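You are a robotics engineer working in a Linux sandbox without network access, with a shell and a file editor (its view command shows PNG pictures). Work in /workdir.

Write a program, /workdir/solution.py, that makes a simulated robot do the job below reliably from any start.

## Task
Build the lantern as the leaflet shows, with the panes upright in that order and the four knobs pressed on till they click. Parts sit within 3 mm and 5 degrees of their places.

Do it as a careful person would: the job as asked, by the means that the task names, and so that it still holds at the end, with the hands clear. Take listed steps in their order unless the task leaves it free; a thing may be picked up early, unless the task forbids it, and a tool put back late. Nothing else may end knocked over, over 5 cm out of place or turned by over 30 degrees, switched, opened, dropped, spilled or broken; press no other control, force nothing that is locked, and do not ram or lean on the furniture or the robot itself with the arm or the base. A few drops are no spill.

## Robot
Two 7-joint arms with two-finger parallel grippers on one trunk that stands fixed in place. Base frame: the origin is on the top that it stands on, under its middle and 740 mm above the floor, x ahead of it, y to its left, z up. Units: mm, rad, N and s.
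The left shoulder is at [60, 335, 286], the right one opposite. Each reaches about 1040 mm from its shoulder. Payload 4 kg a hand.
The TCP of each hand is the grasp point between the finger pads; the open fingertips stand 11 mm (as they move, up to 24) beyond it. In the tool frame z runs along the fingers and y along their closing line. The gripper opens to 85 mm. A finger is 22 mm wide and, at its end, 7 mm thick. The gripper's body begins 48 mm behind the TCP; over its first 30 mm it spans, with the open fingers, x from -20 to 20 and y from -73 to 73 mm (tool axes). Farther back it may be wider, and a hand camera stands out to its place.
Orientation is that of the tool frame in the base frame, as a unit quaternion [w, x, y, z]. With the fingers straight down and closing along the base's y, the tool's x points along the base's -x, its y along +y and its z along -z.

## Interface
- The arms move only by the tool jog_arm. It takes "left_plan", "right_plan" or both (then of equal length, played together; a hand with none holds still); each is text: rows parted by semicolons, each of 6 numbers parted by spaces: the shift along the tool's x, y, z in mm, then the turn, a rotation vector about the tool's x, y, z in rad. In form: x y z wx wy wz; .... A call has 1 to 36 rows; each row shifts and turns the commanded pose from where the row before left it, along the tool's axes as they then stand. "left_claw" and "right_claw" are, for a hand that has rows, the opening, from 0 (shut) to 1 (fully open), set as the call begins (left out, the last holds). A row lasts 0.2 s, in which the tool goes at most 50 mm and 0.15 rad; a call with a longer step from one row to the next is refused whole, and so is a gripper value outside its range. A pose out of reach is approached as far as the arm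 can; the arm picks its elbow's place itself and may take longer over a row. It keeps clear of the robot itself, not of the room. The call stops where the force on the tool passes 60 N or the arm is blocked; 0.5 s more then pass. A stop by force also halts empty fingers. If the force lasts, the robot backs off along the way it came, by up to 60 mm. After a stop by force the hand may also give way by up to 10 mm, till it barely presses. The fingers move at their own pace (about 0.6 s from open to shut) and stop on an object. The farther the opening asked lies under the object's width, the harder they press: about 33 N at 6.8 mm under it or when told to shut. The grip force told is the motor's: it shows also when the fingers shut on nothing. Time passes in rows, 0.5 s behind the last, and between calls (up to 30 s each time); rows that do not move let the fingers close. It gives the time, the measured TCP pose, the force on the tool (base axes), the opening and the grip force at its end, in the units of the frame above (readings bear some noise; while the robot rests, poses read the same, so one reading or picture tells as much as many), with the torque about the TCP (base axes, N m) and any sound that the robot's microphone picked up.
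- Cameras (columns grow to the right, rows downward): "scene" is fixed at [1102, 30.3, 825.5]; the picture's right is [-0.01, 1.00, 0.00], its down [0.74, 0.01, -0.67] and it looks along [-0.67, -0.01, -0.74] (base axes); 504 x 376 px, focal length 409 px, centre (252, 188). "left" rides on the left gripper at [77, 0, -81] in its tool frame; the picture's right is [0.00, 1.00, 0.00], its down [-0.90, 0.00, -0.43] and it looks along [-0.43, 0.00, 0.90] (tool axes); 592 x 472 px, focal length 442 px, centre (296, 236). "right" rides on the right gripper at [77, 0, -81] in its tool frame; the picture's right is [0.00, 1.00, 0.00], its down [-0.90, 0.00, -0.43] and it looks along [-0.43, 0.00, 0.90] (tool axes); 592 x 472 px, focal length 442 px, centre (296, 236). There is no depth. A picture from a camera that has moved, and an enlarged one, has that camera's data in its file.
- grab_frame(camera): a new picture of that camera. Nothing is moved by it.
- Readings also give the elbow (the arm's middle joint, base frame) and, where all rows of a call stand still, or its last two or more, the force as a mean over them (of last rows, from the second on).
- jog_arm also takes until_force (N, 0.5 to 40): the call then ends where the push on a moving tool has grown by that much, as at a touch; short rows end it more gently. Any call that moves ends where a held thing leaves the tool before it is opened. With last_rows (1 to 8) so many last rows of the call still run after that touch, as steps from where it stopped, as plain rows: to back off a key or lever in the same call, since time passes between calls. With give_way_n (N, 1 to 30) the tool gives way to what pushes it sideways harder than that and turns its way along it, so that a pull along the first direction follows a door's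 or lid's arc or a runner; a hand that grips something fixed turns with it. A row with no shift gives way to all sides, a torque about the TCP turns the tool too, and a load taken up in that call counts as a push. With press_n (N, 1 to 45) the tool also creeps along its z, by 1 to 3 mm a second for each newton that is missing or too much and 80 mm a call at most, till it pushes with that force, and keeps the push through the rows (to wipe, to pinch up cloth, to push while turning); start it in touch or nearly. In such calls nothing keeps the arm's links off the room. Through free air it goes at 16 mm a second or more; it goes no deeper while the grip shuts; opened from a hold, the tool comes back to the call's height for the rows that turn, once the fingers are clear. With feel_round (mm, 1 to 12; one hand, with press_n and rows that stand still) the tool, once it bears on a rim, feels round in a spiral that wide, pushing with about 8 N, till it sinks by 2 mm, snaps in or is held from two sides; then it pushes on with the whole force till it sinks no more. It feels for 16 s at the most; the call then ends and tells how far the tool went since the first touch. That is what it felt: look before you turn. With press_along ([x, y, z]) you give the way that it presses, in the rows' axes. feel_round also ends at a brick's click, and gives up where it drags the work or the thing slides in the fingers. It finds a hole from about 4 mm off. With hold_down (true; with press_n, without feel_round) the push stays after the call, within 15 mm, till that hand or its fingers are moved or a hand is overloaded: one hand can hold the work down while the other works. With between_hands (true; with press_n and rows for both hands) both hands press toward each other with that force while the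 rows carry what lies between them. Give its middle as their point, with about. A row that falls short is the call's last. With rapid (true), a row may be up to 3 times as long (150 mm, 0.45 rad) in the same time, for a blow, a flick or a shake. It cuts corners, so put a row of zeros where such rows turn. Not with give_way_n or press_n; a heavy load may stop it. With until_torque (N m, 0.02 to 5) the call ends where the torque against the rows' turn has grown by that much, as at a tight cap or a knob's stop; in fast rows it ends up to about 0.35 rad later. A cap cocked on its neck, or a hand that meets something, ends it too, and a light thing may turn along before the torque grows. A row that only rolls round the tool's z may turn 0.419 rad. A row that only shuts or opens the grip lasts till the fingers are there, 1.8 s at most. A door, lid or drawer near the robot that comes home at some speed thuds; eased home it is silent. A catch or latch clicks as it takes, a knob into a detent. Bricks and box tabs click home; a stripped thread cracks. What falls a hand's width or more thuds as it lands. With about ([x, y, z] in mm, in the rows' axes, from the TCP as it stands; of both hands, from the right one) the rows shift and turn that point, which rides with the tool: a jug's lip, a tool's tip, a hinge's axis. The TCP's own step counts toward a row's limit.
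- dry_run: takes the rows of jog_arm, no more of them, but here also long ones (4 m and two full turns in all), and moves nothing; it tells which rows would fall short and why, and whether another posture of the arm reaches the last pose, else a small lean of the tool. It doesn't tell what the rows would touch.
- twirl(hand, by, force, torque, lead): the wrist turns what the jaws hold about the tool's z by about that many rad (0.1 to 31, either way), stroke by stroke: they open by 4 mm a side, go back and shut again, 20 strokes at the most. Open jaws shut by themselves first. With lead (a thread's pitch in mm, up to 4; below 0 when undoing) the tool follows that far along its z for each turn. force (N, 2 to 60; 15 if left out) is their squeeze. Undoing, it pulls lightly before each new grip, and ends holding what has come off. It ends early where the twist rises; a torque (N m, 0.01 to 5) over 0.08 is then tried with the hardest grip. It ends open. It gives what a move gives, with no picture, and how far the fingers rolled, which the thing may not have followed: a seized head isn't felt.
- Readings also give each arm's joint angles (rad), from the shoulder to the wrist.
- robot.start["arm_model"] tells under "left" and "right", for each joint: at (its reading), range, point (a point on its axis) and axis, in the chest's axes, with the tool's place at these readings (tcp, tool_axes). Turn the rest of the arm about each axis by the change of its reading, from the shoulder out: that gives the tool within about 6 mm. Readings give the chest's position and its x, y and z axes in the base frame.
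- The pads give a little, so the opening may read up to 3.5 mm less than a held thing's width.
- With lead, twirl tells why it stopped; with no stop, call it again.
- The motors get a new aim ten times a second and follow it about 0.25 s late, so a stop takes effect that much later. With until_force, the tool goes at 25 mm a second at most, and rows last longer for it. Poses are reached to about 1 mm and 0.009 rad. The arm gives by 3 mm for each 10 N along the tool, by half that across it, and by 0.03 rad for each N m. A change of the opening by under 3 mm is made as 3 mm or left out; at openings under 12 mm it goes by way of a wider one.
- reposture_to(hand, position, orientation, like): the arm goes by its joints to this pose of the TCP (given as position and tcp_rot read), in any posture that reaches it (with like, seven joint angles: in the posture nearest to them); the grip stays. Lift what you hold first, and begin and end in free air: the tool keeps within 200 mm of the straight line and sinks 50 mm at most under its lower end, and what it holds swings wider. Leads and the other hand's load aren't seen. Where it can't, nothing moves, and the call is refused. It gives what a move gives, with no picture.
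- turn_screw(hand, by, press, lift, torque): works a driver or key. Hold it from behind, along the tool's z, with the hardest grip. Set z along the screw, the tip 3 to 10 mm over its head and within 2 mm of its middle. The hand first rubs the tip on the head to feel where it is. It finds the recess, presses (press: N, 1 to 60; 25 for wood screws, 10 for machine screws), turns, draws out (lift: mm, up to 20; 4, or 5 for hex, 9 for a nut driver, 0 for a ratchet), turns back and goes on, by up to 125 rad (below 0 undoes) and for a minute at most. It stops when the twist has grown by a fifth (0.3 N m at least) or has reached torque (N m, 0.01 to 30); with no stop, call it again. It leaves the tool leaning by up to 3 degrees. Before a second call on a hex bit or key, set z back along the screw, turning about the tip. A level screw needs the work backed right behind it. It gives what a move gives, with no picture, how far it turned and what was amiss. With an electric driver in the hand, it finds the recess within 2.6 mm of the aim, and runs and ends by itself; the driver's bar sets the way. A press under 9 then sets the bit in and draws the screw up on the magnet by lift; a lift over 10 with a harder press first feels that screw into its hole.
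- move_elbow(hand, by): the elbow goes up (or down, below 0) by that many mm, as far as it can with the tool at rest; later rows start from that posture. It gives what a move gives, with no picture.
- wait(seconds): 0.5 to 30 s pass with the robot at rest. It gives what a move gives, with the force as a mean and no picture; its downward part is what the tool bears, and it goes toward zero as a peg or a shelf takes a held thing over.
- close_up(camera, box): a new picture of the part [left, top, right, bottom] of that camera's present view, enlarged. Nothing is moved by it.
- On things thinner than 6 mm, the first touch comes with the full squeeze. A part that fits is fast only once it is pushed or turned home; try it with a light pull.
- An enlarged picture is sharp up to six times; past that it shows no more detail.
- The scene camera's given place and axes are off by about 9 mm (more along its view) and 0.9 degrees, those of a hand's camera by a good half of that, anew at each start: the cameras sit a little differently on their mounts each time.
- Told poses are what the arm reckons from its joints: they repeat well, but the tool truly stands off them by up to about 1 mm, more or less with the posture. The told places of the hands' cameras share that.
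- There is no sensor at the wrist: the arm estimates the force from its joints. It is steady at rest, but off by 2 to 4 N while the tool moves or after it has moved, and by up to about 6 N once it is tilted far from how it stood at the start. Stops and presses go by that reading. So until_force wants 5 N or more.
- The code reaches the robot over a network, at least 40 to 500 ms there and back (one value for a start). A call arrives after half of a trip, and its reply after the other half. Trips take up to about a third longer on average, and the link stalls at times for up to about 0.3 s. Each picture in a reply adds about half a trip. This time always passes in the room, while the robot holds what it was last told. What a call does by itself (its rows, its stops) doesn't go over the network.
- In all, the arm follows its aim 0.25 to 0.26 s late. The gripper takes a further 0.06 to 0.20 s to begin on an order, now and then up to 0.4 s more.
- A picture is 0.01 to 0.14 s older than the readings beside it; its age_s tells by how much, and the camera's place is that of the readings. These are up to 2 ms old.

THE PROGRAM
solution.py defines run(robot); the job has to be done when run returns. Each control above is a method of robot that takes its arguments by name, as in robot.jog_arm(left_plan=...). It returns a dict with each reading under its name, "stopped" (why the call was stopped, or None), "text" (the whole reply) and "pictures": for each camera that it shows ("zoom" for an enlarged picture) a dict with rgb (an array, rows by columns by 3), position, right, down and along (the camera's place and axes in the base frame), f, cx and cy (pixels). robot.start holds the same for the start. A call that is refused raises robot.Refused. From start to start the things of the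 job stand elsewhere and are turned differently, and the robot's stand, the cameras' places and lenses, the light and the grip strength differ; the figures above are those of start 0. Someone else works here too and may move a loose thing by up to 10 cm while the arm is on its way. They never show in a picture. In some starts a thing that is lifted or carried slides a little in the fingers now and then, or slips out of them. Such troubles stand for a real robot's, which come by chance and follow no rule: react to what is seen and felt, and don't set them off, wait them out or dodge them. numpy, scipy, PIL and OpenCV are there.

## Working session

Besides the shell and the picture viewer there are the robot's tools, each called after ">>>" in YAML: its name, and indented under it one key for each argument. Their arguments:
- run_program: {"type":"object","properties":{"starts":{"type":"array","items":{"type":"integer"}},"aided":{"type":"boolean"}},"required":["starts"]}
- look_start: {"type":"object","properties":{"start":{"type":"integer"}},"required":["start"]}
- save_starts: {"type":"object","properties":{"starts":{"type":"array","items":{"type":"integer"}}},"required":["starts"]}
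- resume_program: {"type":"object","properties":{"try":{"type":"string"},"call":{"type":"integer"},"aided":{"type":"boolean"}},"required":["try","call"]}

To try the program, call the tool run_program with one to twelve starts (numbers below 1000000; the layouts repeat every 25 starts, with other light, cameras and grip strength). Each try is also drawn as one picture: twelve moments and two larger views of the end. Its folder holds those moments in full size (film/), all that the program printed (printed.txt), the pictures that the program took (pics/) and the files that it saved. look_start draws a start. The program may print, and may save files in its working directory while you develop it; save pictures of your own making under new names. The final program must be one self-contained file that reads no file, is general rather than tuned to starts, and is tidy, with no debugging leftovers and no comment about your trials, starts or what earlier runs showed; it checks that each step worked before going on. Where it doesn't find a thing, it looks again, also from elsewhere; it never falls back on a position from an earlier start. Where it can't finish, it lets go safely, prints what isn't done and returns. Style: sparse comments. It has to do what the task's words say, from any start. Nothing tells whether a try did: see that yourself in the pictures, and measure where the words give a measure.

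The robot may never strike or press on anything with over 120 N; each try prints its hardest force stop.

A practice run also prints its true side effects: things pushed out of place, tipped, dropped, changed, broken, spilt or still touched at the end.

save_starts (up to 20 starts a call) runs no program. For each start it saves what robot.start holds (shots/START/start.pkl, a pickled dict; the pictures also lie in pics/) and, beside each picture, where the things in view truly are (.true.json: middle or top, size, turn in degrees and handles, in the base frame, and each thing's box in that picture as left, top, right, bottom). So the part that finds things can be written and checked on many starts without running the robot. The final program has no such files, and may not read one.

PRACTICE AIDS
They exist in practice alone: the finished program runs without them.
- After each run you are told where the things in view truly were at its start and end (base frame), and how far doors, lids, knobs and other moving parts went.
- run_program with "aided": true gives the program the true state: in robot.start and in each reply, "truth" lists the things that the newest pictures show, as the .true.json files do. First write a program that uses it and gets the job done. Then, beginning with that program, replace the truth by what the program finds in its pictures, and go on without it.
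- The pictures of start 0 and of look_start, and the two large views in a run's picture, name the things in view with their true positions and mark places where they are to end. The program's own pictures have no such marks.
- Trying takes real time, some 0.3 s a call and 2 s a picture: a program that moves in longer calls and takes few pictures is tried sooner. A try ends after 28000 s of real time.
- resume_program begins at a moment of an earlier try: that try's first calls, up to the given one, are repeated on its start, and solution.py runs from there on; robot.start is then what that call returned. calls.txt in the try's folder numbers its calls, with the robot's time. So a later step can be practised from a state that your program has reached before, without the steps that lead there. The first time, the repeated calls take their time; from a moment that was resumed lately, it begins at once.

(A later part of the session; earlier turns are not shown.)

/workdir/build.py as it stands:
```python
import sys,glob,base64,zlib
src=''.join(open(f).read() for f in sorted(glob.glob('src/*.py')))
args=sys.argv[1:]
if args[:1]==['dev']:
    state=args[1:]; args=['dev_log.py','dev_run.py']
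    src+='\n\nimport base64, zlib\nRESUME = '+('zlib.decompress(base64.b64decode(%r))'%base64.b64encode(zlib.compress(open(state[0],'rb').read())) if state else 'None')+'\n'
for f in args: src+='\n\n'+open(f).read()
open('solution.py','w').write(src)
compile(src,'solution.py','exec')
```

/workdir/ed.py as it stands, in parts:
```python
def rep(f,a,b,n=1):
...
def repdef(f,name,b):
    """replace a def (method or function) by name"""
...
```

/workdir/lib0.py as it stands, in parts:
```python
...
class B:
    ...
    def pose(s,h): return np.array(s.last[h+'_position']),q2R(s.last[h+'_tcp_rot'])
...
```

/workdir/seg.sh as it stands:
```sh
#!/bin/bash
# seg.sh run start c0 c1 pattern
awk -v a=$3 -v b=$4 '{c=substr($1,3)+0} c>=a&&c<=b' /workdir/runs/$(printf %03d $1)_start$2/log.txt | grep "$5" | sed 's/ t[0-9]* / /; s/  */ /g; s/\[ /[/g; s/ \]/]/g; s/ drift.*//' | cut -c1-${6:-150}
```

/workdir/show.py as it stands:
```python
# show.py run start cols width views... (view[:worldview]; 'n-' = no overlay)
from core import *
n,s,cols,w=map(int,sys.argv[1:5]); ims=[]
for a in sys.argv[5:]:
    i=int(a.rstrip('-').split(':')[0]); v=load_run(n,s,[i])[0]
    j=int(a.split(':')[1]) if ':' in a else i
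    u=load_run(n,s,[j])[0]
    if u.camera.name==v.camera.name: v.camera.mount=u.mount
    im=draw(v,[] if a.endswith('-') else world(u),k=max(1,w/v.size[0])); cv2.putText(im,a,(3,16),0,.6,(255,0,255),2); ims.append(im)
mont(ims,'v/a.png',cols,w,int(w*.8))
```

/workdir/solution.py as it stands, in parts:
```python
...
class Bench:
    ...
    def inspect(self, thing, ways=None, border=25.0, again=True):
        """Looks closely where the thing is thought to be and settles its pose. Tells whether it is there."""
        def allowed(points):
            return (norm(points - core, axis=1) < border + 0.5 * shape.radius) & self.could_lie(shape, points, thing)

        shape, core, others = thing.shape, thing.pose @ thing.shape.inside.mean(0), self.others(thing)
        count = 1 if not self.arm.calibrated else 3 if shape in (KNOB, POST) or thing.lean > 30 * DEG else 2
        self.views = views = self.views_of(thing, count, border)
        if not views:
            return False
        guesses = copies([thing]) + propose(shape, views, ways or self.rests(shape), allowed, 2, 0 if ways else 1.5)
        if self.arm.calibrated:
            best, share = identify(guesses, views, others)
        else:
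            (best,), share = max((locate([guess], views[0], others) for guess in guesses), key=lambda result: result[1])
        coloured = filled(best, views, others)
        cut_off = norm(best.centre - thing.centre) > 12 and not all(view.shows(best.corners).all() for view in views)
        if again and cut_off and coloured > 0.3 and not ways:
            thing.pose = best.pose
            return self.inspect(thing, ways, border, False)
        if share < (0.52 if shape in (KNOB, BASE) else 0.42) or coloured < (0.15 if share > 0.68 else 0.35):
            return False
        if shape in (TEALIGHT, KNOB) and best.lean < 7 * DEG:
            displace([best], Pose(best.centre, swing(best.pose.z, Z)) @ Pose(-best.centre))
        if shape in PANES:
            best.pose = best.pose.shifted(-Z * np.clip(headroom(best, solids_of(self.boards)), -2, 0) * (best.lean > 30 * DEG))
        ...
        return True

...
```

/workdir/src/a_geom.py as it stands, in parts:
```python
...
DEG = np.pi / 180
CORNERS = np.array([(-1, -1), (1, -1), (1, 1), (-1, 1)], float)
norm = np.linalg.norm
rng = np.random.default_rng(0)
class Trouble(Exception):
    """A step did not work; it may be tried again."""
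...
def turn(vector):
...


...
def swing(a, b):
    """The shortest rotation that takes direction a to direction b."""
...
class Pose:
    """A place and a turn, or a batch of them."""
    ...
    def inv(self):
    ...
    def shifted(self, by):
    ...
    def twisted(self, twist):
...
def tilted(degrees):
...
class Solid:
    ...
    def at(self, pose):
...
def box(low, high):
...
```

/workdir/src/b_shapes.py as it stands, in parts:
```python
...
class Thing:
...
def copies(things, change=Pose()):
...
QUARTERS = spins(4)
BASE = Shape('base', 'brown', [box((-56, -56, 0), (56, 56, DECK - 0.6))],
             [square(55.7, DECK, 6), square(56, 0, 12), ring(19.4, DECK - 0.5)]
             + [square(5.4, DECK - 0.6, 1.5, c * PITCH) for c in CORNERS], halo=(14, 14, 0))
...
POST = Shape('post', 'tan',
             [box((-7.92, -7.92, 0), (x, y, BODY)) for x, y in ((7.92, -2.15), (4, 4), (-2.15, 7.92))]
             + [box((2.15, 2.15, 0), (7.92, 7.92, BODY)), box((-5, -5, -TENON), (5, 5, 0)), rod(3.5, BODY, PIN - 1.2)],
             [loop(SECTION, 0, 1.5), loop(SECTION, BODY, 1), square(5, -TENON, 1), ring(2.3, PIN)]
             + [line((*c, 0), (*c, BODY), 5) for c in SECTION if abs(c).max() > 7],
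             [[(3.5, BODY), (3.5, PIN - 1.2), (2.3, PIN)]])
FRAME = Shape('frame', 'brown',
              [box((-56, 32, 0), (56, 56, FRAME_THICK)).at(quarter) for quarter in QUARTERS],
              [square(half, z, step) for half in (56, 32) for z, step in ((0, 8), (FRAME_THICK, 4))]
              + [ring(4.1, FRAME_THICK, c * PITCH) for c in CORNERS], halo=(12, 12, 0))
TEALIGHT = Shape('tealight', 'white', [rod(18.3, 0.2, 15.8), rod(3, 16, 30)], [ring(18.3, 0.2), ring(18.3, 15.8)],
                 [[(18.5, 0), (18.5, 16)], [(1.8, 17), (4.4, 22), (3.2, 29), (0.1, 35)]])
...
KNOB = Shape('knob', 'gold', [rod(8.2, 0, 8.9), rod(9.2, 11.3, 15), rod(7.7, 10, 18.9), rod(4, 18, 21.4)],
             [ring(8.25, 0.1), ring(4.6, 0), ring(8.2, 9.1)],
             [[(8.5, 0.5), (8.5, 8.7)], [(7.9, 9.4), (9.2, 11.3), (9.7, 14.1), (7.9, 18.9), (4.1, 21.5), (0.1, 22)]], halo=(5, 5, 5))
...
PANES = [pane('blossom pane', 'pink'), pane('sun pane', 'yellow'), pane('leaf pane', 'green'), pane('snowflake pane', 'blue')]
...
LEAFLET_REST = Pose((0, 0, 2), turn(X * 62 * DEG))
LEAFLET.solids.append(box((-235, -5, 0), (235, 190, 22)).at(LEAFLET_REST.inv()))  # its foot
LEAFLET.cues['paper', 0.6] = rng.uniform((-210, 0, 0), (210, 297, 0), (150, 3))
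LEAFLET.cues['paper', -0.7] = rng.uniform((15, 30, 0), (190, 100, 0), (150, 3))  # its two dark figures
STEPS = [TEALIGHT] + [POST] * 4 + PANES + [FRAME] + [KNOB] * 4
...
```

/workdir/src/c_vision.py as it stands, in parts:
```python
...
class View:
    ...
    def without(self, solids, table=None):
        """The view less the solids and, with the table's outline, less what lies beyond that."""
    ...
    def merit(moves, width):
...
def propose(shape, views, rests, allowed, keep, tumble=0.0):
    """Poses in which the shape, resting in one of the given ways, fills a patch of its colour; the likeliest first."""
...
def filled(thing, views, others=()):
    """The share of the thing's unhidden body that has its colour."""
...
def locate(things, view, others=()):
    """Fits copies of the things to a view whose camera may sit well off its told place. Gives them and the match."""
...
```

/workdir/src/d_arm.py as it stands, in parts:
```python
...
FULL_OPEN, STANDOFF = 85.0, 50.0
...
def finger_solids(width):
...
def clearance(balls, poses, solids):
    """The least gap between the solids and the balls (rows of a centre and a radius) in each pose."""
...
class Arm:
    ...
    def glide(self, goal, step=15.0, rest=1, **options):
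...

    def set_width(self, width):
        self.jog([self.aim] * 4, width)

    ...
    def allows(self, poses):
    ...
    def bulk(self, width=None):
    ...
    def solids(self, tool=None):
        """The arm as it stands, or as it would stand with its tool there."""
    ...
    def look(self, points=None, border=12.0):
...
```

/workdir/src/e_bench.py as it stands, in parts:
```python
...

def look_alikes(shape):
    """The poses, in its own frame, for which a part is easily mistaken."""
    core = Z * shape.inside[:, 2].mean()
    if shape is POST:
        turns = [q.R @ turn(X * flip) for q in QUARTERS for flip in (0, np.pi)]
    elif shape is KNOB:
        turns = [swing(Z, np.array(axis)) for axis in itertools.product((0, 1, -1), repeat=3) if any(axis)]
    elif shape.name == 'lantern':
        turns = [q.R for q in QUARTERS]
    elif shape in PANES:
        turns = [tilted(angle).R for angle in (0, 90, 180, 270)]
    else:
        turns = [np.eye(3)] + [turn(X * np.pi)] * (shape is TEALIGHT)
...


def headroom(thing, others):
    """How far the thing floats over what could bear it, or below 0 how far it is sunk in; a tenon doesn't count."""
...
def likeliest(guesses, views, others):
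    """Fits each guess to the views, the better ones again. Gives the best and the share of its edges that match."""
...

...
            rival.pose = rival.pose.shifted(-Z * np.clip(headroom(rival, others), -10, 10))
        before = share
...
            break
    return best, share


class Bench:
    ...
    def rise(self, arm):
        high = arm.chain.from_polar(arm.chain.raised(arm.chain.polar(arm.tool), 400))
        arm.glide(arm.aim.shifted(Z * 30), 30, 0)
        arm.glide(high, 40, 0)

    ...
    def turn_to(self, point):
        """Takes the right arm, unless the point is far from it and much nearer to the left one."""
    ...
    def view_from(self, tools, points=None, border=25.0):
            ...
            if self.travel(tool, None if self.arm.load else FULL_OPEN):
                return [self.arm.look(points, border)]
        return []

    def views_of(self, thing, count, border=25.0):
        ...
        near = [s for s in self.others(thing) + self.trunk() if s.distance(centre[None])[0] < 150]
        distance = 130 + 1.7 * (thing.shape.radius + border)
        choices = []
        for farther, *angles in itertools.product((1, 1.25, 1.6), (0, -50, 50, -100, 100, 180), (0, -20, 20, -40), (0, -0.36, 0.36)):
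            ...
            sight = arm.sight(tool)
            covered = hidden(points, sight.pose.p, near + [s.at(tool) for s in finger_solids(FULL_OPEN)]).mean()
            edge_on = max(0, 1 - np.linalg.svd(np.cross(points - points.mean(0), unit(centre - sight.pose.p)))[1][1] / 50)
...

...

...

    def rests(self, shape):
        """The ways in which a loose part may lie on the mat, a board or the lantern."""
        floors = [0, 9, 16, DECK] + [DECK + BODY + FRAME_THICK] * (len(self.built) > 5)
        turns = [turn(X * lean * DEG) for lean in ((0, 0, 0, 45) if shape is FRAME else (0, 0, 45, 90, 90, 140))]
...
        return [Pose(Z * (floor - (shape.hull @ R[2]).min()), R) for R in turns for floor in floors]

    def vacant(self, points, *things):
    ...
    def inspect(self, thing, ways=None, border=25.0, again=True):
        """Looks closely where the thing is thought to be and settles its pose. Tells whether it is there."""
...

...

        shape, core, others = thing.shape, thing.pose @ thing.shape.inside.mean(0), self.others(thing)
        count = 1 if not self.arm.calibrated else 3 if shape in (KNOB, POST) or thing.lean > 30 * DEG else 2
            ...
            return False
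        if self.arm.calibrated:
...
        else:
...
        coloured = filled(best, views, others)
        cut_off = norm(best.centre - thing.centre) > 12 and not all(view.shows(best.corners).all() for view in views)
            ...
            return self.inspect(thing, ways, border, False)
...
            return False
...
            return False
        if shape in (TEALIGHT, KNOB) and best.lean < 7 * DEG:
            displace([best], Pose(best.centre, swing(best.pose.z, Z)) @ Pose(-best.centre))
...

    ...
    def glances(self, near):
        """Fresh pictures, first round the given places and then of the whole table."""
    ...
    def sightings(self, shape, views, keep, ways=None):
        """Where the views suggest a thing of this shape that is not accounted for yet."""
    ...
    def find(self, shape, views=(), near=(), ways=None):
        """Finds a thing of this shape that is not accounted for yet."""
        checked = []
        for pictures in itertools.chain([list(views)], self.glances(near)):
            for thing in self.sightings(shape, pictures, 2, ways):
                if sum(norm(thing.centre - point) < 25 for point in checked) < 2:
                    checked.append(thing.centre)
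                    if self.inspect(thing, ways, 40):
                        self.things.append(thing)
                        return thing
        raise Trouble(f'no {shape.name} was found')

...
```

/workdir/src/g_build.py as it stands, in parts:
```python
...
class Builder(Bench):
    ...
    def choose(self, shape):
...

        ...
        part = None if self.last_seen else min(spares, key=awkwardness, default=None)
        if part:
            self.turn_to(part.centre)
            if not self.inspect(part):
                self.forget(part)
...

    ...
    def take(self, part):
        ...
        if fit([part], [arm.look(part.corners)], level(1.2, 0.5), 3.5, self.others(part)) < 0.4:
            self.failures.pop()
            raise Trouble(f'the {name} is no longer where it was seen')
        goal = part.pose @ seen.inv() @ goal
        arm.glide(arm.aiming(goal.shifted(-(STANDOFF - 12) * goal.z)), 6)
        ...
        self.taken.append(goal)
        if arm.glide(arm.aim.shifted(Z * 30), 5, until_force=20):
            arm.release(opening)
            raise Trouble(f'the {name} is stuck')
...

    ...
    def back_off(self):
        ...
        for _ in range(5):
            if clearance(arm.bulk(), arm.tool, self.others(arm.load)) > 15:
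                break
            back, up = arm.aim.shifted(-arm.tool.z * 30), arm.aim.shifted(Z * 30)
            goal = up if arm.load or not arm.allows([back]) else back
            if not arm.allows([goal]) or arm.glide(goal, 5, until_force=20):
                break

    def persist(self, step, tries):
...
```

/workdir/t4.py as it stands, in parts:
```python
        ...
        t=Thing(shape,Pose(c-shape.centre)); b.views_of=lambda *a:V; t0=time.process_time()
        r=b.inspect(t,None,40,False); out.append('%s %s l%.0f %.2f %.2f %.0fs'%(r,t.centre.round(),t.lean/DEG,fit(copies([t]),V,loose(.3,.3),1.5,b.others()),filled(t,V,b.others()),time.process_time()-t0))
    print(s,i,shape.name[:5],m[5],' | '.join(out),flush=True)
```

```bash
cd /workdir; python3 - <<'E'
from ed import *
repdef('e','look_alikes','''
def look_alikes(shape):
    """The poses, in its own frame, for which a part is easily mistaken."""
    core = Z * shape.inside[:, 2].mean()
    if shape is POST:
        turns = [q.R @ turn(X * flip) for q in QUARTERS for flip in (0, np.pi)]
    elif shape is KNOB:
        turns = [swing(Z, np.array(axis)) for axis in itertools.product((0, 1, -1), repeat=3) if any(axis)]
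    elif shape.name == 'lantern':
        turns = [q.R for q in QUARTERS]
    elif shape in PANES:
        turns = [tilted(angle).R for angle in (0, 90, 180, 270)]
    else:
        turns = [np.eye(3)] + [turn(X * np.pi)] * (shape is TEALIGHT)
    poses = [Pose(core - R @ core, R) for R in turns]
    return (poses + [Pose(Z * by) for by in (-17, -9, 9, 17) if shape is POST]
            + [poses[1].shifted((x, 0, z)) for x, z in 12 * CORNERS if shape in PANES])
''')
repdef('e','identify','''
def identify(guess, proposals, views, others):
    """As likeliest, but it goes on with fresh proposals, and poses like the best one, till the match is good."""
    shape = guess.shape
    best, share = likeliest([guess] + proposals(2), views, others)
    for count in (0, 0, 6, 0, 6, 0):
        changes = look_alikes(shape) + [Pose(shape.centre).twisted(twist) @ Pose(-shape.centre)
                                        for twist in rng.normal(0, 6, (4 * count, 6)) / np.repeat([1, 0.6 * shape.radius], 3)]
        rivals = [Thing(shape, best.pose @ change) for change in changes]
        for rival in rivals * (shape in (KNOB, TEALIGHT)):
            rival.pose = rival.pose.shifted(-Z * np.clip(headroom(rival, others), -10, 10))
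        before = share
        best, share = likeliest([best] + rivals + (proposals(count) if count else []), views, others)
        hopeless = share < 0.5 and filled(best, views, others) < 0.3
        if hopeless or shape not in STEPS or (0.72 if shape in PANES + [FRAME] else 0.57) < share < before + 0.04:
            break
    return best, share
''')
rep('e','''        guesses = copies([thing]) + propose(shape, views, ways or self.rests(shape), allowed, 2, 0 if ways else 1.5)
        if self.arm.calibrated:
            best, share = identify(guesses, views, others)
        else:
            (best,), share = max((locate([guess], views[0], others) for guess in guesses), key=lambda result: result[1])
''','''        if self.arm.calibrated:
            best, share = identify(Thing(shape, thing.pose), proposals, views, others)
        else:
            (best,), share = max((locate([t], views[0], others) for t in [thing] + proposals(2)), key=lambda result: result[1])
''')
rep('e','''        shape, core, others = thing.shape,''','''        def proposals(keep):
            return propose(shape, views, ways or self.rests(shape), allowed, keep, 0 if ways else 1.5)

        shape, core, others = thing.shape,''')
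rep('e','''        if share < (0.52 if shape in (KNOB, BASE) else 0.42) or coloured < (0.15 if share > 0.68 else 0.35):
            return False
''','''        if share < (0.51 if shape in (KNOB, TEALIGHT, BASE) else 0.42) or coloured < (0.15 if share > 0.68 else 0.35):
            return False
        if shape in STEPS and self.vacant(best.pose @ shape.inside + Z * 2, thing).mean() < 0.4:
            return False
''')
rep('e','''(0, 0, 45, 90, 90, 140))]
''','''(0, 0, 45, 90, 90, 140))]
        turns += [turn(X * lean * DEG) @ tilted(90).R for lean in (0, 45) if shape in PANES]
''')
E
grep -n "def shifted" -A3 src/a_geom.py; grep -n "def twisted" -A4 src/a_geom.py; sed -i 's/\.round(),t.lean/.round(),t.lean/' t4.py; python3 t4.py 0 > v/0.txt 2>&1 & python3 t4.py 1 > v/1.txt 2>&1; wait; cat v/0.txt v/1.txt | sort
```

```text
91:    def shifted(self, by):
92-        return Pose(self.p + by, self.R)
93-
94-    def twisted(self, twist):
94:    def twisted(self, twist):
95-        return Pose(self.p + twist[:3], turn(twist[3:]) @ self.R)
96-
97-    def toward(self, other, share):
98-        return self.twisted(share * np.r_[other.p - self.p, rotvec(other.R @ self.R.T)])
119 101 leaf  0.37 False [ 578. -221.   49.] l0 0.14 0.46 19s | True [ 579. -226.   36.] l82 0.70 0.75 18s
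119 106 leaf  0.33 True [ 578. -226.   36.] l83 0.84 0.75 6s | True [ 578. -226.   36.] l83 0.84 0.75 6s
119 109 leaf  0.41 True [ 579. -226.   36.] l83 0.78 0.78 20s | True [ 579. -226.   36.] l83 0.78 0.78 13s
119 117 leaf  0.48 True [ 579. -226.   36.] l83 0.80 0.77 11s | True [ 579. -226.   36.] l83 0.80 0.77 14s
119 121 leaf  0.86 True [ 559. -242.   32.] l67 0.86 0.73 5s | True [ 559. -242.   32.] l67 0.86 0.73 6s
119 88 leaf  0.66 True [ 559. -216.   57.] l90 0.94 0.72 2s | True [ 559. -216.   57.] l90 0.94 0.77 2s
119 91 leaf  0.66 True [ 559. -216.   57.] l90 0.95 0.72 2s | True [ 559. -216.   57.] l90 0.95 0.75 2s
119 97 leaf  0.45 True [ 571. -220.   39.] l74 0.79 0.75 4s | True [ 571. -220.   39.] l74 0.79 0.75 4s
120 21 teali 0.58 True [ 381. -205.   22.] l31 0.58 0.83 3s | True [ 381. -205.   22.] l31 0.58 0.84 3s
123 122 teali 0.41 False [295. 325.  18.] l0 0.26 0.53 9s | True [289. 318.  18.] l88 0.57 0.85 2s
123 31 teali 0.34 False [709.  80.  20.] l0 0.16 0.37 14s | False [709.  80.  20.] l0 0.16 0.37 15s
123 35 teali 0.54 False [442. 249.  18.] l0 0.00 0.00 9s | False [442. 249.  18.] l0 0.00 0.00 10s
2 163 knob 0.65 True [ 136. -340.    8.] l81 0.64 0.85 5s | True [ 136. -340.    8.] l81 0.64 0.82 4s
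2 212 bloss 0.47 True [ 436. -385.    2.] l90 0.91 0.70 4s | True [ 436. -385.    2.] l90 0.91 0.70 4s
2 249 leaf  0.48 True [ 592. -196.   15.] l94 0.81 0.76 25s | True [ 592. -196.   15.] l94 0.81 0.76 4s
2 252 leaf  0.58 True [ 593. -195.   15.] l95 0.67 0.76 22s | True [ 593. -195.   15.] l95 0.67 0.76 24s
2 74 post 0.54 True [ 438. -175.   28.] l90 0.74 0.71 9s | True [ 438. -175.   28.] l90 0.74 0.71 6s
22 21 teali 0.58 True [ 394. -179.   18.] l91 0.58 0.82 3s | True [ 394. -179.   18.] l91 0.58 0.84 3s
```

```bash
cd /workdir; python3 show.py 23 123 4 330 120:119 121:119 122:119 80:79
```

```text
(no output)
```

View /workdir/v/a.png

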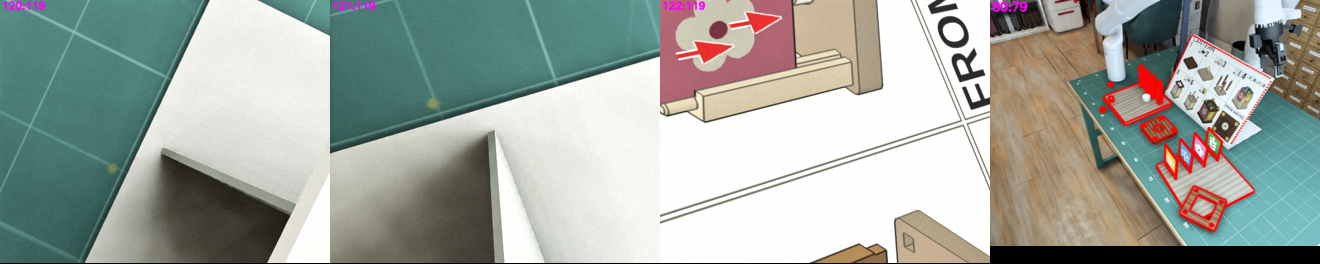

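```bash
cd /workdir; python3 - <<'E'
from ed import *
rep('b',"""LEAFLET.solids.append(box((-235, -5, 0), (235, 190, 22)).at(LEAFLET_REST.inv()))  # its foot
""","""LEAFLET.solids += [part.at(LEAFLET_REST.inv())  # its stand
                   for part in (box((-235, 0, 0), (235, 230, 22)), box((-190, 70, 0), (190, 210, 110)))]
""")
rep('e','''        checked = []
        for pictures in itertools.chain([list(views)], self.glances(near)):
            for thing in self.sightings(shape, pictures, 2, ways):
                if sum(norm(thing.centre - point) < 25 for point in checked) < 2:
                    checked.append(thing.centre)
                    if self.inspect(thing, ways, 40):
                        self.things.append(thing)
                        return thing
''','''        def merit(thing):
            best, share = likeliest(copies([thing]), pictures, self.others())
            return share + 0.5 * filled(best, pictures, self.others())

        checked = []
        for pictures in itertools.chain([list(views)], self.glances(near)):
            things = [thing for thing in self.sightings(shape, pictures, 2 if ways else 7, ways)
                      if sum(norm(thing.centre - point) < 25 for point in checked) < 2]
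            for thing in things if ways else sorted(things, key=merit, reverse=True)[:2]:
                checked.append(thing.centre)
                if self.inspect(thing, ways, 40):
                    self.things.append(thing)
                    return thing
''')
rep('e','''                return [self.arm.look(points, border)]
''','''                return [self.arm.look(points, border).without(self.arm.load.solids if self.arm.load else [])]
''')
rep('e','''        distance = 130 + 1.7 * (thing.shape.radius + border)
''','''        hand = finger_solids(arm.width) + Thing(arm.load.shape, arm.grip).solids if arm.load else finger_solids(FULL_OPEN)
        distance = 130 + 1.7 * (thing.shape.radius + border)
''')
rep('e','''near + [s.at(tool) for s in finger_solids(FULL_OPEN)]).mean()''','''near + [s.at(tool) for s in hand]).mean()''')
rep('g','''        if part:
            self.turn_to(part.centre)
''','''        if self.spurned.count(part) % 4 == 3:  # perhaps it only looks like one
            self.spurned.append(part)
            part = None
        if part:
            self.turn_to(part.centre)
''')
rep('g','''            self.failures.pop()
            raise Trouble(f'the {name} is no longer''','''            self.failures.pop()
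            self.spurned.append(part)
            raise Trouble(f'the {name} is no longer''')
E
./seg.sh 23 2 460 570 'inspect\|TROUBLE\|plan\|sight\|took\|PUT\|jog\|lower\|gauge' 190; ./seg.sh 23 22 490 545 'inspect\|TROUBLE\|plan\|sight\|took\|PUT\|jog\|lower\|no way\|STRA' 190; cat src/f_plan.py
```

```text
[c479 v156] TROUBLE the fingers did not get round the knob
[c492 v159] inspect True knob c[136. -340.4 8.9] yaw-46.7 lean80.0/-138
[c492 v159] plan knob left tilt 105 True [-19.97 0. 10.24] 33.4 [617.75 -1.27 28.44 -0.41 -0.15 2.] cost 22 [11, 11, 11, 11, 11, 11, 11, 11, 11, 11, 11, 11, 11, 11, 11, 11, 11, 11, 11, 11, 1
[c500 v160] TROUBLE the fingers did not get round the knob
[c513 v163] inspect True knob c[136. -340.4 8.4] yaw-45.6 lean80.3/-137
[c513 v163] plan knob right tilt 120 True [19.82 0. 7.33] 26.4 [261.49 0.49 27.42 -0.15 0.68 -2.88] cost 31 [11, 11, 11, 11, 11, 11, 11, 11, 11, 11, 11, 11, 11, 11, 11, 11, 11, 11, 11, 11, 1
[c522 v164] jog_arm None ["right hand out of reach, approached as far as the arm can: row 3 (row 3: the arm would meet the robot's body; short by 4.0 mm and 0.0 rad)"]
[c522 v164] took knob c[137.3 -340.3 15.1] yaw33.4 lean80.3/-137 width 19.2 37.9
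[c527 v164] jog_arm None ["right hand out of reach, approached as far as the arm can: row 1 (row 1: the arm would meet the robot's body; short by 30.0 mm and 0.0 rad)"]
[c528 v164] jog_arm None ["right hand out of reach, approached as far as the arm can: row 1 (row 1: the arm would meet the robot's body; short by 37.0 mm and 0.0 rad)"]
[c533 v165] gauge 1 0.6 [-0. -0. 0.] [0. 0. 0.]
[c533 v165] TROUBLE the knob has shifted in the fingers
[c538 v166] gauge 1 0.62 [0.16 -0.01 0.4] [0.06 -2.7 -0.07]
[c540 v166] jog_arm stopped in row 10 (right hand): touch []
[c540 v166] lower True [0.43 0.17 0.35] [0.41 -0.31 -0.02]
[c542 v166] PUT False knob c[539.8 -299.8 11.7] yaw-30.2 lean85.3/150 [75.96 -102.85 -119.15] [2.74 -85.28 2.89]
[c542 v166] TROUBLE the knob does not sit in its place
[c551 v169] inspect True knob c[539.6 -300.8 9.1] yaw-124.5 lean84.2/145
[c551 v169] plan knob right tilt 90 True [20. 0. 13.] 33.4 [489.06 -0.02 29.19 0.13 0.04 2.55] cost 14 [11, 11, 11, 11, 11, 11, 11, 11, 11, 11, 11, 11, 11, 11, 11, 11, 11, 11, 11, 11, 11, 11
[c559 v170] took knob c[539.5 -301.1 38.6] yaw-75.3 lean84.4/145 width 18.9 37.9
[c563 v171] gauge 1 0.81 [1.56 -0.2 -1.68] [0.06 -2.64 -0.13]
[c565 v171] jog_arm stopped in row 10 (right hand): touch []
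[c565 v171] lower True [-0.34 -0.25 0.18] [-0.33 -0.3 0.16]
[c567 v171] PUT False knob c[440.2 -299.8 10.9] yaw-178.0 lean85.3/-0 [105.24 128.51 -119.93] [2.01 -85.29 2.49]
[c567 v171] TROUBLE the knob does not sit in its place
[c490 v155] jog_arm None ['heard: snap']
[c503 v160] inspect True knob c[59.8 -238.6 8.9] yaw72.1 lean83.1/-17
[c503 v160] plan knob right tilt 128 True [-20.13 0. 6.38] 33.4 [271.34 2.44 28.35 -0.25 0.74 0.41] cost 31 [11, 11, 11, 11, 11, 11, 11, 11, 11, 11, 11, 11, 11, 11, 11, 11, 11, 11, 11, 11, 1
[c503 v160] no way to [304.78 2.48 64.02 -0.22 0.74 0.37]
[c503 v160] TROUBLE the right arm found no free way
[c513 v163] inspect True knob c[59.3 -239.3 8.5] yaw73.2 lean83.3/-16
[c513 v163] plan knob right tilt 128 True [20.13 0. 6.38] 33.4 [269.39 2.46 27.92 -0.25 0.73 -2.73] cost 34 [11, 11, 11, 11, 11, 11, 11, 11, 11, 11, 11, 11, 11, 11, 11, 11, 11, 11, 11, 11, 1
[c513 v163] no way to [302.71 2.5 63.7 -0.22 0.74 -2.76]
[c516 v163] STRAIGHTENED 0.6
[c516 v163] no way to [302.71 2.5 63.7 -0.22 0.74 -2.76]
[c516 v163] TROUBLE the right arm found no free way
[c526 v166] inspect True knob c[59.6 -239.5 8.] yaw82.2 lean82.4/-17
[c526 v166] plan knob right tilt 38 False [-8.21 0. 29.91] 37 [278.86 1.21 27.16 0.11 0.65 -0.16] cost 36 [11, 11, 11, 11, 11, 11, 11, 11, 11, 11, 11, 11, 11, 11, 11, 11, 11, 11, 11, 11, 11,
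[c534 v167] took knob c[59.6 -239.4 37.8] yaw-119.9 lean0.1/-154 width 22.2 38.8
[c541 v168] lower True [-0.06 0.01 -3.36] [0.04 0.34 0.07]
[c543 v168] PUT False knob c[460. -300. 9.3] yaw150.1 lean0.3/143 [17.47 199.99 -131.49] [0.03 0.34 3.65]
[c543 v168] TROUBLE the knob does not sit in its place


# ---------------------------------------------------------------- planning a grasp

Grasp = namedtuple('Grasp', 'hand width exact')  # hand: the tool in the part's frame
Choice = namedtuple('Choice', 'cost pose opening')
Plan = namedtuple('Plan', 'cost arm grasp pose opening')


def symmetries(shape):
    return spins({TEALIGHT: 36, KNOB: 36, POST: 1, FRAME: 4}.get(shape, 2))


def pinches(sites, width, depths, most_tilt, exact=True, asides=(0, -2.5, 2.5, -5, 5, -7, 7)):
    """Ways to close along the y of each (cost, site), with the fingertips so deep beyond it: costs and a batch of grasps."""
    tips = [(0.5 * rank + 0.12 * abs(aside), Pose((aside, 0, depth - fingertip(width))))
            for rank, depth in enumerate(depths) for aside in asides]
    turns = [tilted(180 + tilt) for tilt in np.arange(-most_tilt, most_tilt + 1, 7.5)]
    costs, hands = priced([(cost + more, site @ tilt @ tip) for cost, site in sites for tilt in turns for more, tip in tips])
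    return costs, Grasp(hands, width, exact)


def by_edges(grasp):
    return grasp.width > 60


def priced(options):
    return np.array([cost for cost, _ in options], float), stack([pose for _, pose in options])


@lru_cache
def grasps(shape):
    if shape is TEALIGHT:
        return [pinches([(0, Pose(Z * 11))], 37, (8, 5), 180)]
    if shape is KNOB:
        return [pinches([(0, Pose(Z * 13))], 19.4, (9, 6, 4), 180), pinches([(8, Pose(Z * 11))], 23, (7, 4), 60, False)]
    if shape is POST:
        sites = [(cost, Pose(Z * height) @ q) for cost, height in ((0, 84), (0.3, 60), (2, 35), (3, 12)) for q in QUARTERS]
        return [pinches(sites, 16, (18, 10, 6, 3.5), 150)]
    if shape is FRAME:
        return [pinches([(0, Pose((0, 44, 5)) @ half) for half in spins(2)], 24, (3.3, 1.8, 0.2, -1.3), 45)]
    faces = [(0, Pose(Z * 88)), (3, Pose((27, 0, 88))), (3, Pose((-27, 0, 88)))]
    edges = [(cost, Pose(Z * height) @ QUARTERS[1]) for cost, height in ((6, 89), (5, 50), (7, 70), (7, 30), (8, 12))]
    return [pinches(faces, 3, (20, 14, 8), 90), pinches(edges, 75, (-1.5,), 150, asides=(-11, 11))]


def room(tool, openings, solids):
    """The least gap round the fingers as they come to the pose, or 0 where the hand can't go."""
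    poses = stack([tool, tool.shifted(-20 * tool.z), tool.shifted(-STANDOFF * tool.z), tool.shifted(30 * Z)])
    gap = clearance(dots(np.vstack([finger_points(width) for width in openings])), poses, solids).min()
    return gap if gap > 1.2 and clearance(np.vstack([hand_balls(width) for width in openings]), poses, solids).min() > 3 else 0


class Planner:
    """Chooses the arm, the grasp and the place for one part."""

    def __init__(self, part, solids, failures):
        self.part, self.failures = part, failures
        self.solids = solids  # for each arm, what it has to keep clear of

    def screen(self, arm, tools, width, bound=np.inf):
        """A lower limit to the cost of each pose of the tool; infinite where it is over the bound or plainly blocked."""
        failed = sum(np.maximum(1 - apart(tools, pose) / 80, 0) for pose in self.failures)
        costs = arm.chain.effort(tools) + 3 * failed * (failed + 1)
        costs[costs >= bound] = np.inf
        tips = dots([(11 * x, (width / 2 + y) * side, fingertip(width + 7)) for x, side in CORNERS for y in (3.5, 10.5)])
        for balls in (tips, hand_balls(width + 7)[::-3]):
            left = np.isfinite(costs)
            costs[left] += np.where(clearance(balls, tools[left], self.solids[arm]) > 1.2, 0, np.inf)
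        return costs

    def reaches(self, arm, tool):
        return all(arm.chain.reaches(tool.shifted(by), self.solids[arm]) for by in (0, -STANDOFF * tool.z, STANDOFF * Z))

    def cheapest(self, arm, grasp, costs, poses, bound=np.inf):
        """The cheapest of the part's poses in which the arm can hold it so, with room to open the fingers."""
        tools = poses @ grasp.hand
        costs = costs + self.screen(arm, tools, grasp.width, bound - costs)
        best = Choice(bound, None, None)
        for k, (extra, spare) in itertools.product(np.argsort(costs)[:40], ((0, 14), (1.5, 7))):
            opening = min(grasp.width + spare, FULL_OPEN)
            gap = costs[k] + extra < best.cost and room(tools[k], (grasp.width, opening), self.solids[arm])
            cost = costs[k] + extra + 0.3 * max(0, 3 - gap)
            if gap and cost < best.cost and self.reaches(arm, tools[k]):
                best = Choice(cost, poses[k], opening)
        return best

    def options(self, arms, places_for, poses):
        """Each arm and grasp that may do, with a lower limit to what taking and placing the part costs."""
        shape = self.part.shape
        alike = symmetries(shape) + [UPENDED @ same for same in symmetries(shape) if shape in PANES and shape not in MARKS]
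        for own, kind in grasps(shape):
            hands, width, exact = kind
            if poses and not exact:
                continue
            picks = poses or (self.part.pose if exact else Pose(self.part.centre - shape.centre)) @ stack(alike)
            costs, places = places_for(kind)
            placing = (costs + lean_cost(hands.z @ places.R[:, 2].T)).min(1)
            unhindered = clearance(hand_balls(width)[::-2], Pose(Z * 999) @ hands, solids_of([Thing(shape, Pose(Z * 999))])) > 2
            left = np.flatnonzero(np.isfinite(placing) & unhindered)
            for extra, arm in arms:
                taking = self.screen(arm, picks[None] @ hands[left, None], width).min(1)
                for k, cost in zip(left, taking):
                    if cost < np.inf:
                        yield extra + own[k], cost, placing[k], arm, Grasp(hands[k], width, exact), picks, (costs, places)

    def plan(self, arms, places_for, poses=None):
        """Over the (cost, arm) choices, the best way to take the part where it lies (or in one of the poses), or None."""
        best, bound = None, np.inf
        for own, taking, placing, arm, grasp, picks, places in sorted(self.options(arms, places_for, poses), key=lambda o: sum(o[:3])):
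            if own + taking + placing >= bound:
                break
            place = self.cheapest(arm, grasp, *places, bound - own - taking)
            pick = place.pose and self.cheapest(arm, grasp, 0, picks, bound - own - place.cost)
            if pick and pick.pose:
                best = Plan(own + pick.cost + place.cost, arm, grasp, pick.pose, pick.opening)
                bound = best.cost - (1.5 if poses else 0.2)
        return best

    def drags(self, arms, on_table):
        """Each arm, pose of its shut fingers on the part and shift that would draw it into the open; the best first."""
        def openness(way):
            spaces = np.array([np.min([s.distance(body + way * k / 4) for s in walls], axis=0) for k in range(5)])
            return np.minimum(spaces[-1], 30).mean() if spaces.min() > min(spaces[0].min() - 1, 2) and on_table(body + way) else -np.inf

        part, touch = self.part, Grasp(Pose(Z * fingertip(0), HAND_DOWN), 0, True)
        floor = (part.pose @ part.shape.hull)[:, 2].min() + 4
        walls = [s for s in self.solids[arms[0]] if s.pose.p[2] + abs(s.pose.R[2]) @ s.half > floor]
        inside = part.pose @ part.shape.inside
        body = flat(inside) + Z * floor
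        columns = np.vstack([part.centre, 0.3 * part.centre + 0.7 * inside[:8]])[:, None] + np.outer(np.arange(0, 30, 0.5), Z)
        tops = [column[np.argmax(gaps(column, part.solids) > 2)] for column in columns]
        turns = [a @ tilted(lean) @ b for lean in (0, 20, 40) for a in spins(12) for b in QUARTERS]
        costs, poses = priced([(norm(top - part.centre) / 6, Pose(top) @ attitude) for top in tops for attitude in turns])
        ways = sorted((40 * heading(k * np.pi / 12) for k in range(24)), key=openness, reverse=True)
        for way, arm in itertools.product([way for way in ways if openness(way) > -np.inf], arms):
            free = self.screen(arm, poses.shifted(way) @ touch.hand, 0) < np.inf
            pose = self.cheapest(arm, touch, costs[free], poses[free]).pose
            if pose:
                yield arm, pose @ touch.hand, way
```

```bash
cd /workdir; python3 - <<'E'
from ed import *
rep('d','''    def set_width(self, width):''','''    def retreat(self, *ways):
        """Moves a little along the first of the ways that is in reach. Tells whether nothing hindered that."""
        goal = next((goal for goal in (self.aim.shifted(30 * way) for way in ways) if self.allows([goal])), None)
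        return goal is not None and not self.glide(goal, 5, until_force=20)

    def set_width(self, width):''')
rep('e','''        arm.glide(arm.aim.shifted(Z * 30), 30, 0)
''','''        arm.retreat(Z, -arm.tool.z)
''')
rep('g','''        if arm.glide(arm.aim.shifted(Z * 30), 5, until_force=20):
''','''        if not arm.retreat(Z, -goal.z):
''')
rep('g','''            if clearance(arm.bulk(), arm.tool, self.others(arm.load)) > 15:
                break
            back, up = arm.aim.shifted(-arm.tool.z * 30), arm.aim.shifted(Z * 30)
            goal = up if arm.load or not arm.allows([back]) else back
            if not arm.allows([goal]) or arm.glide(goal, 5, until_force=20):
                break
''','''            ways = (Z, -arm.tool.z) if arm.load else (-arm.tool.z, Z)
            if clearance(arm.bulk(), arm.tool, self.others(arm.load)) > 15 or not arm.retreat(*ways):
                break
''')
E
cat sims.sh; timeout 570 ./sims.sh "0 2 4 9 12 22" "1 3 15 19 23 24" 2>&1 | cut -c1-200 | tail -30
```

```text
#!/bin/bash
# sims.sh "starts A" "starts B" options
export OMP_NUM_THREADS=1 OPENBLAS_NUM_THREADS=1; cd /workdir
(timeout 570 python3 sim.py $1 ${@:3} > /tmp/s1 2>&1 &  timeout 570 python3 sim.py $2 ${@:3} > /tmp/s2 2>&1; wait); cat /tmp/s1 /tmp/s2 | sed "s/'//g; s/ lies where no hand can take it/ NOHAND/g; s/ cpu.*takes//" | cut -c1-260
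0 ok t689 15 {knob stop: 1}
2 ok t668 15 {str1.4: 2, knob stop: 1}
4 ok t615 14 {}
9 ok t665 15 {tealight stop: 1, str1.4: 1}
12 ok t606 14 {}
22 ok t775 19 {tealight stop: 1, noway: 3, right arm found no free way: 2, knob stop: 2}
1 ok t597 14 {}
3 ok t672 14 {str1.4: 1}
15 ok t707 14 {str1.4: 2, noway: 1, right arm found no free way: 1}
19 ok t622 14 {str1.4: 1}
23 ok t678 14 {}
24 ok t854 21 {noway: 8, str0.6: 4, right arm found no free way: 4, knob stop: 3}
```

```bash
cd /workdir; rm -rf src_bak7; cp -r src src_bak7; python3 build.py dev
```

```text
(no output)
```

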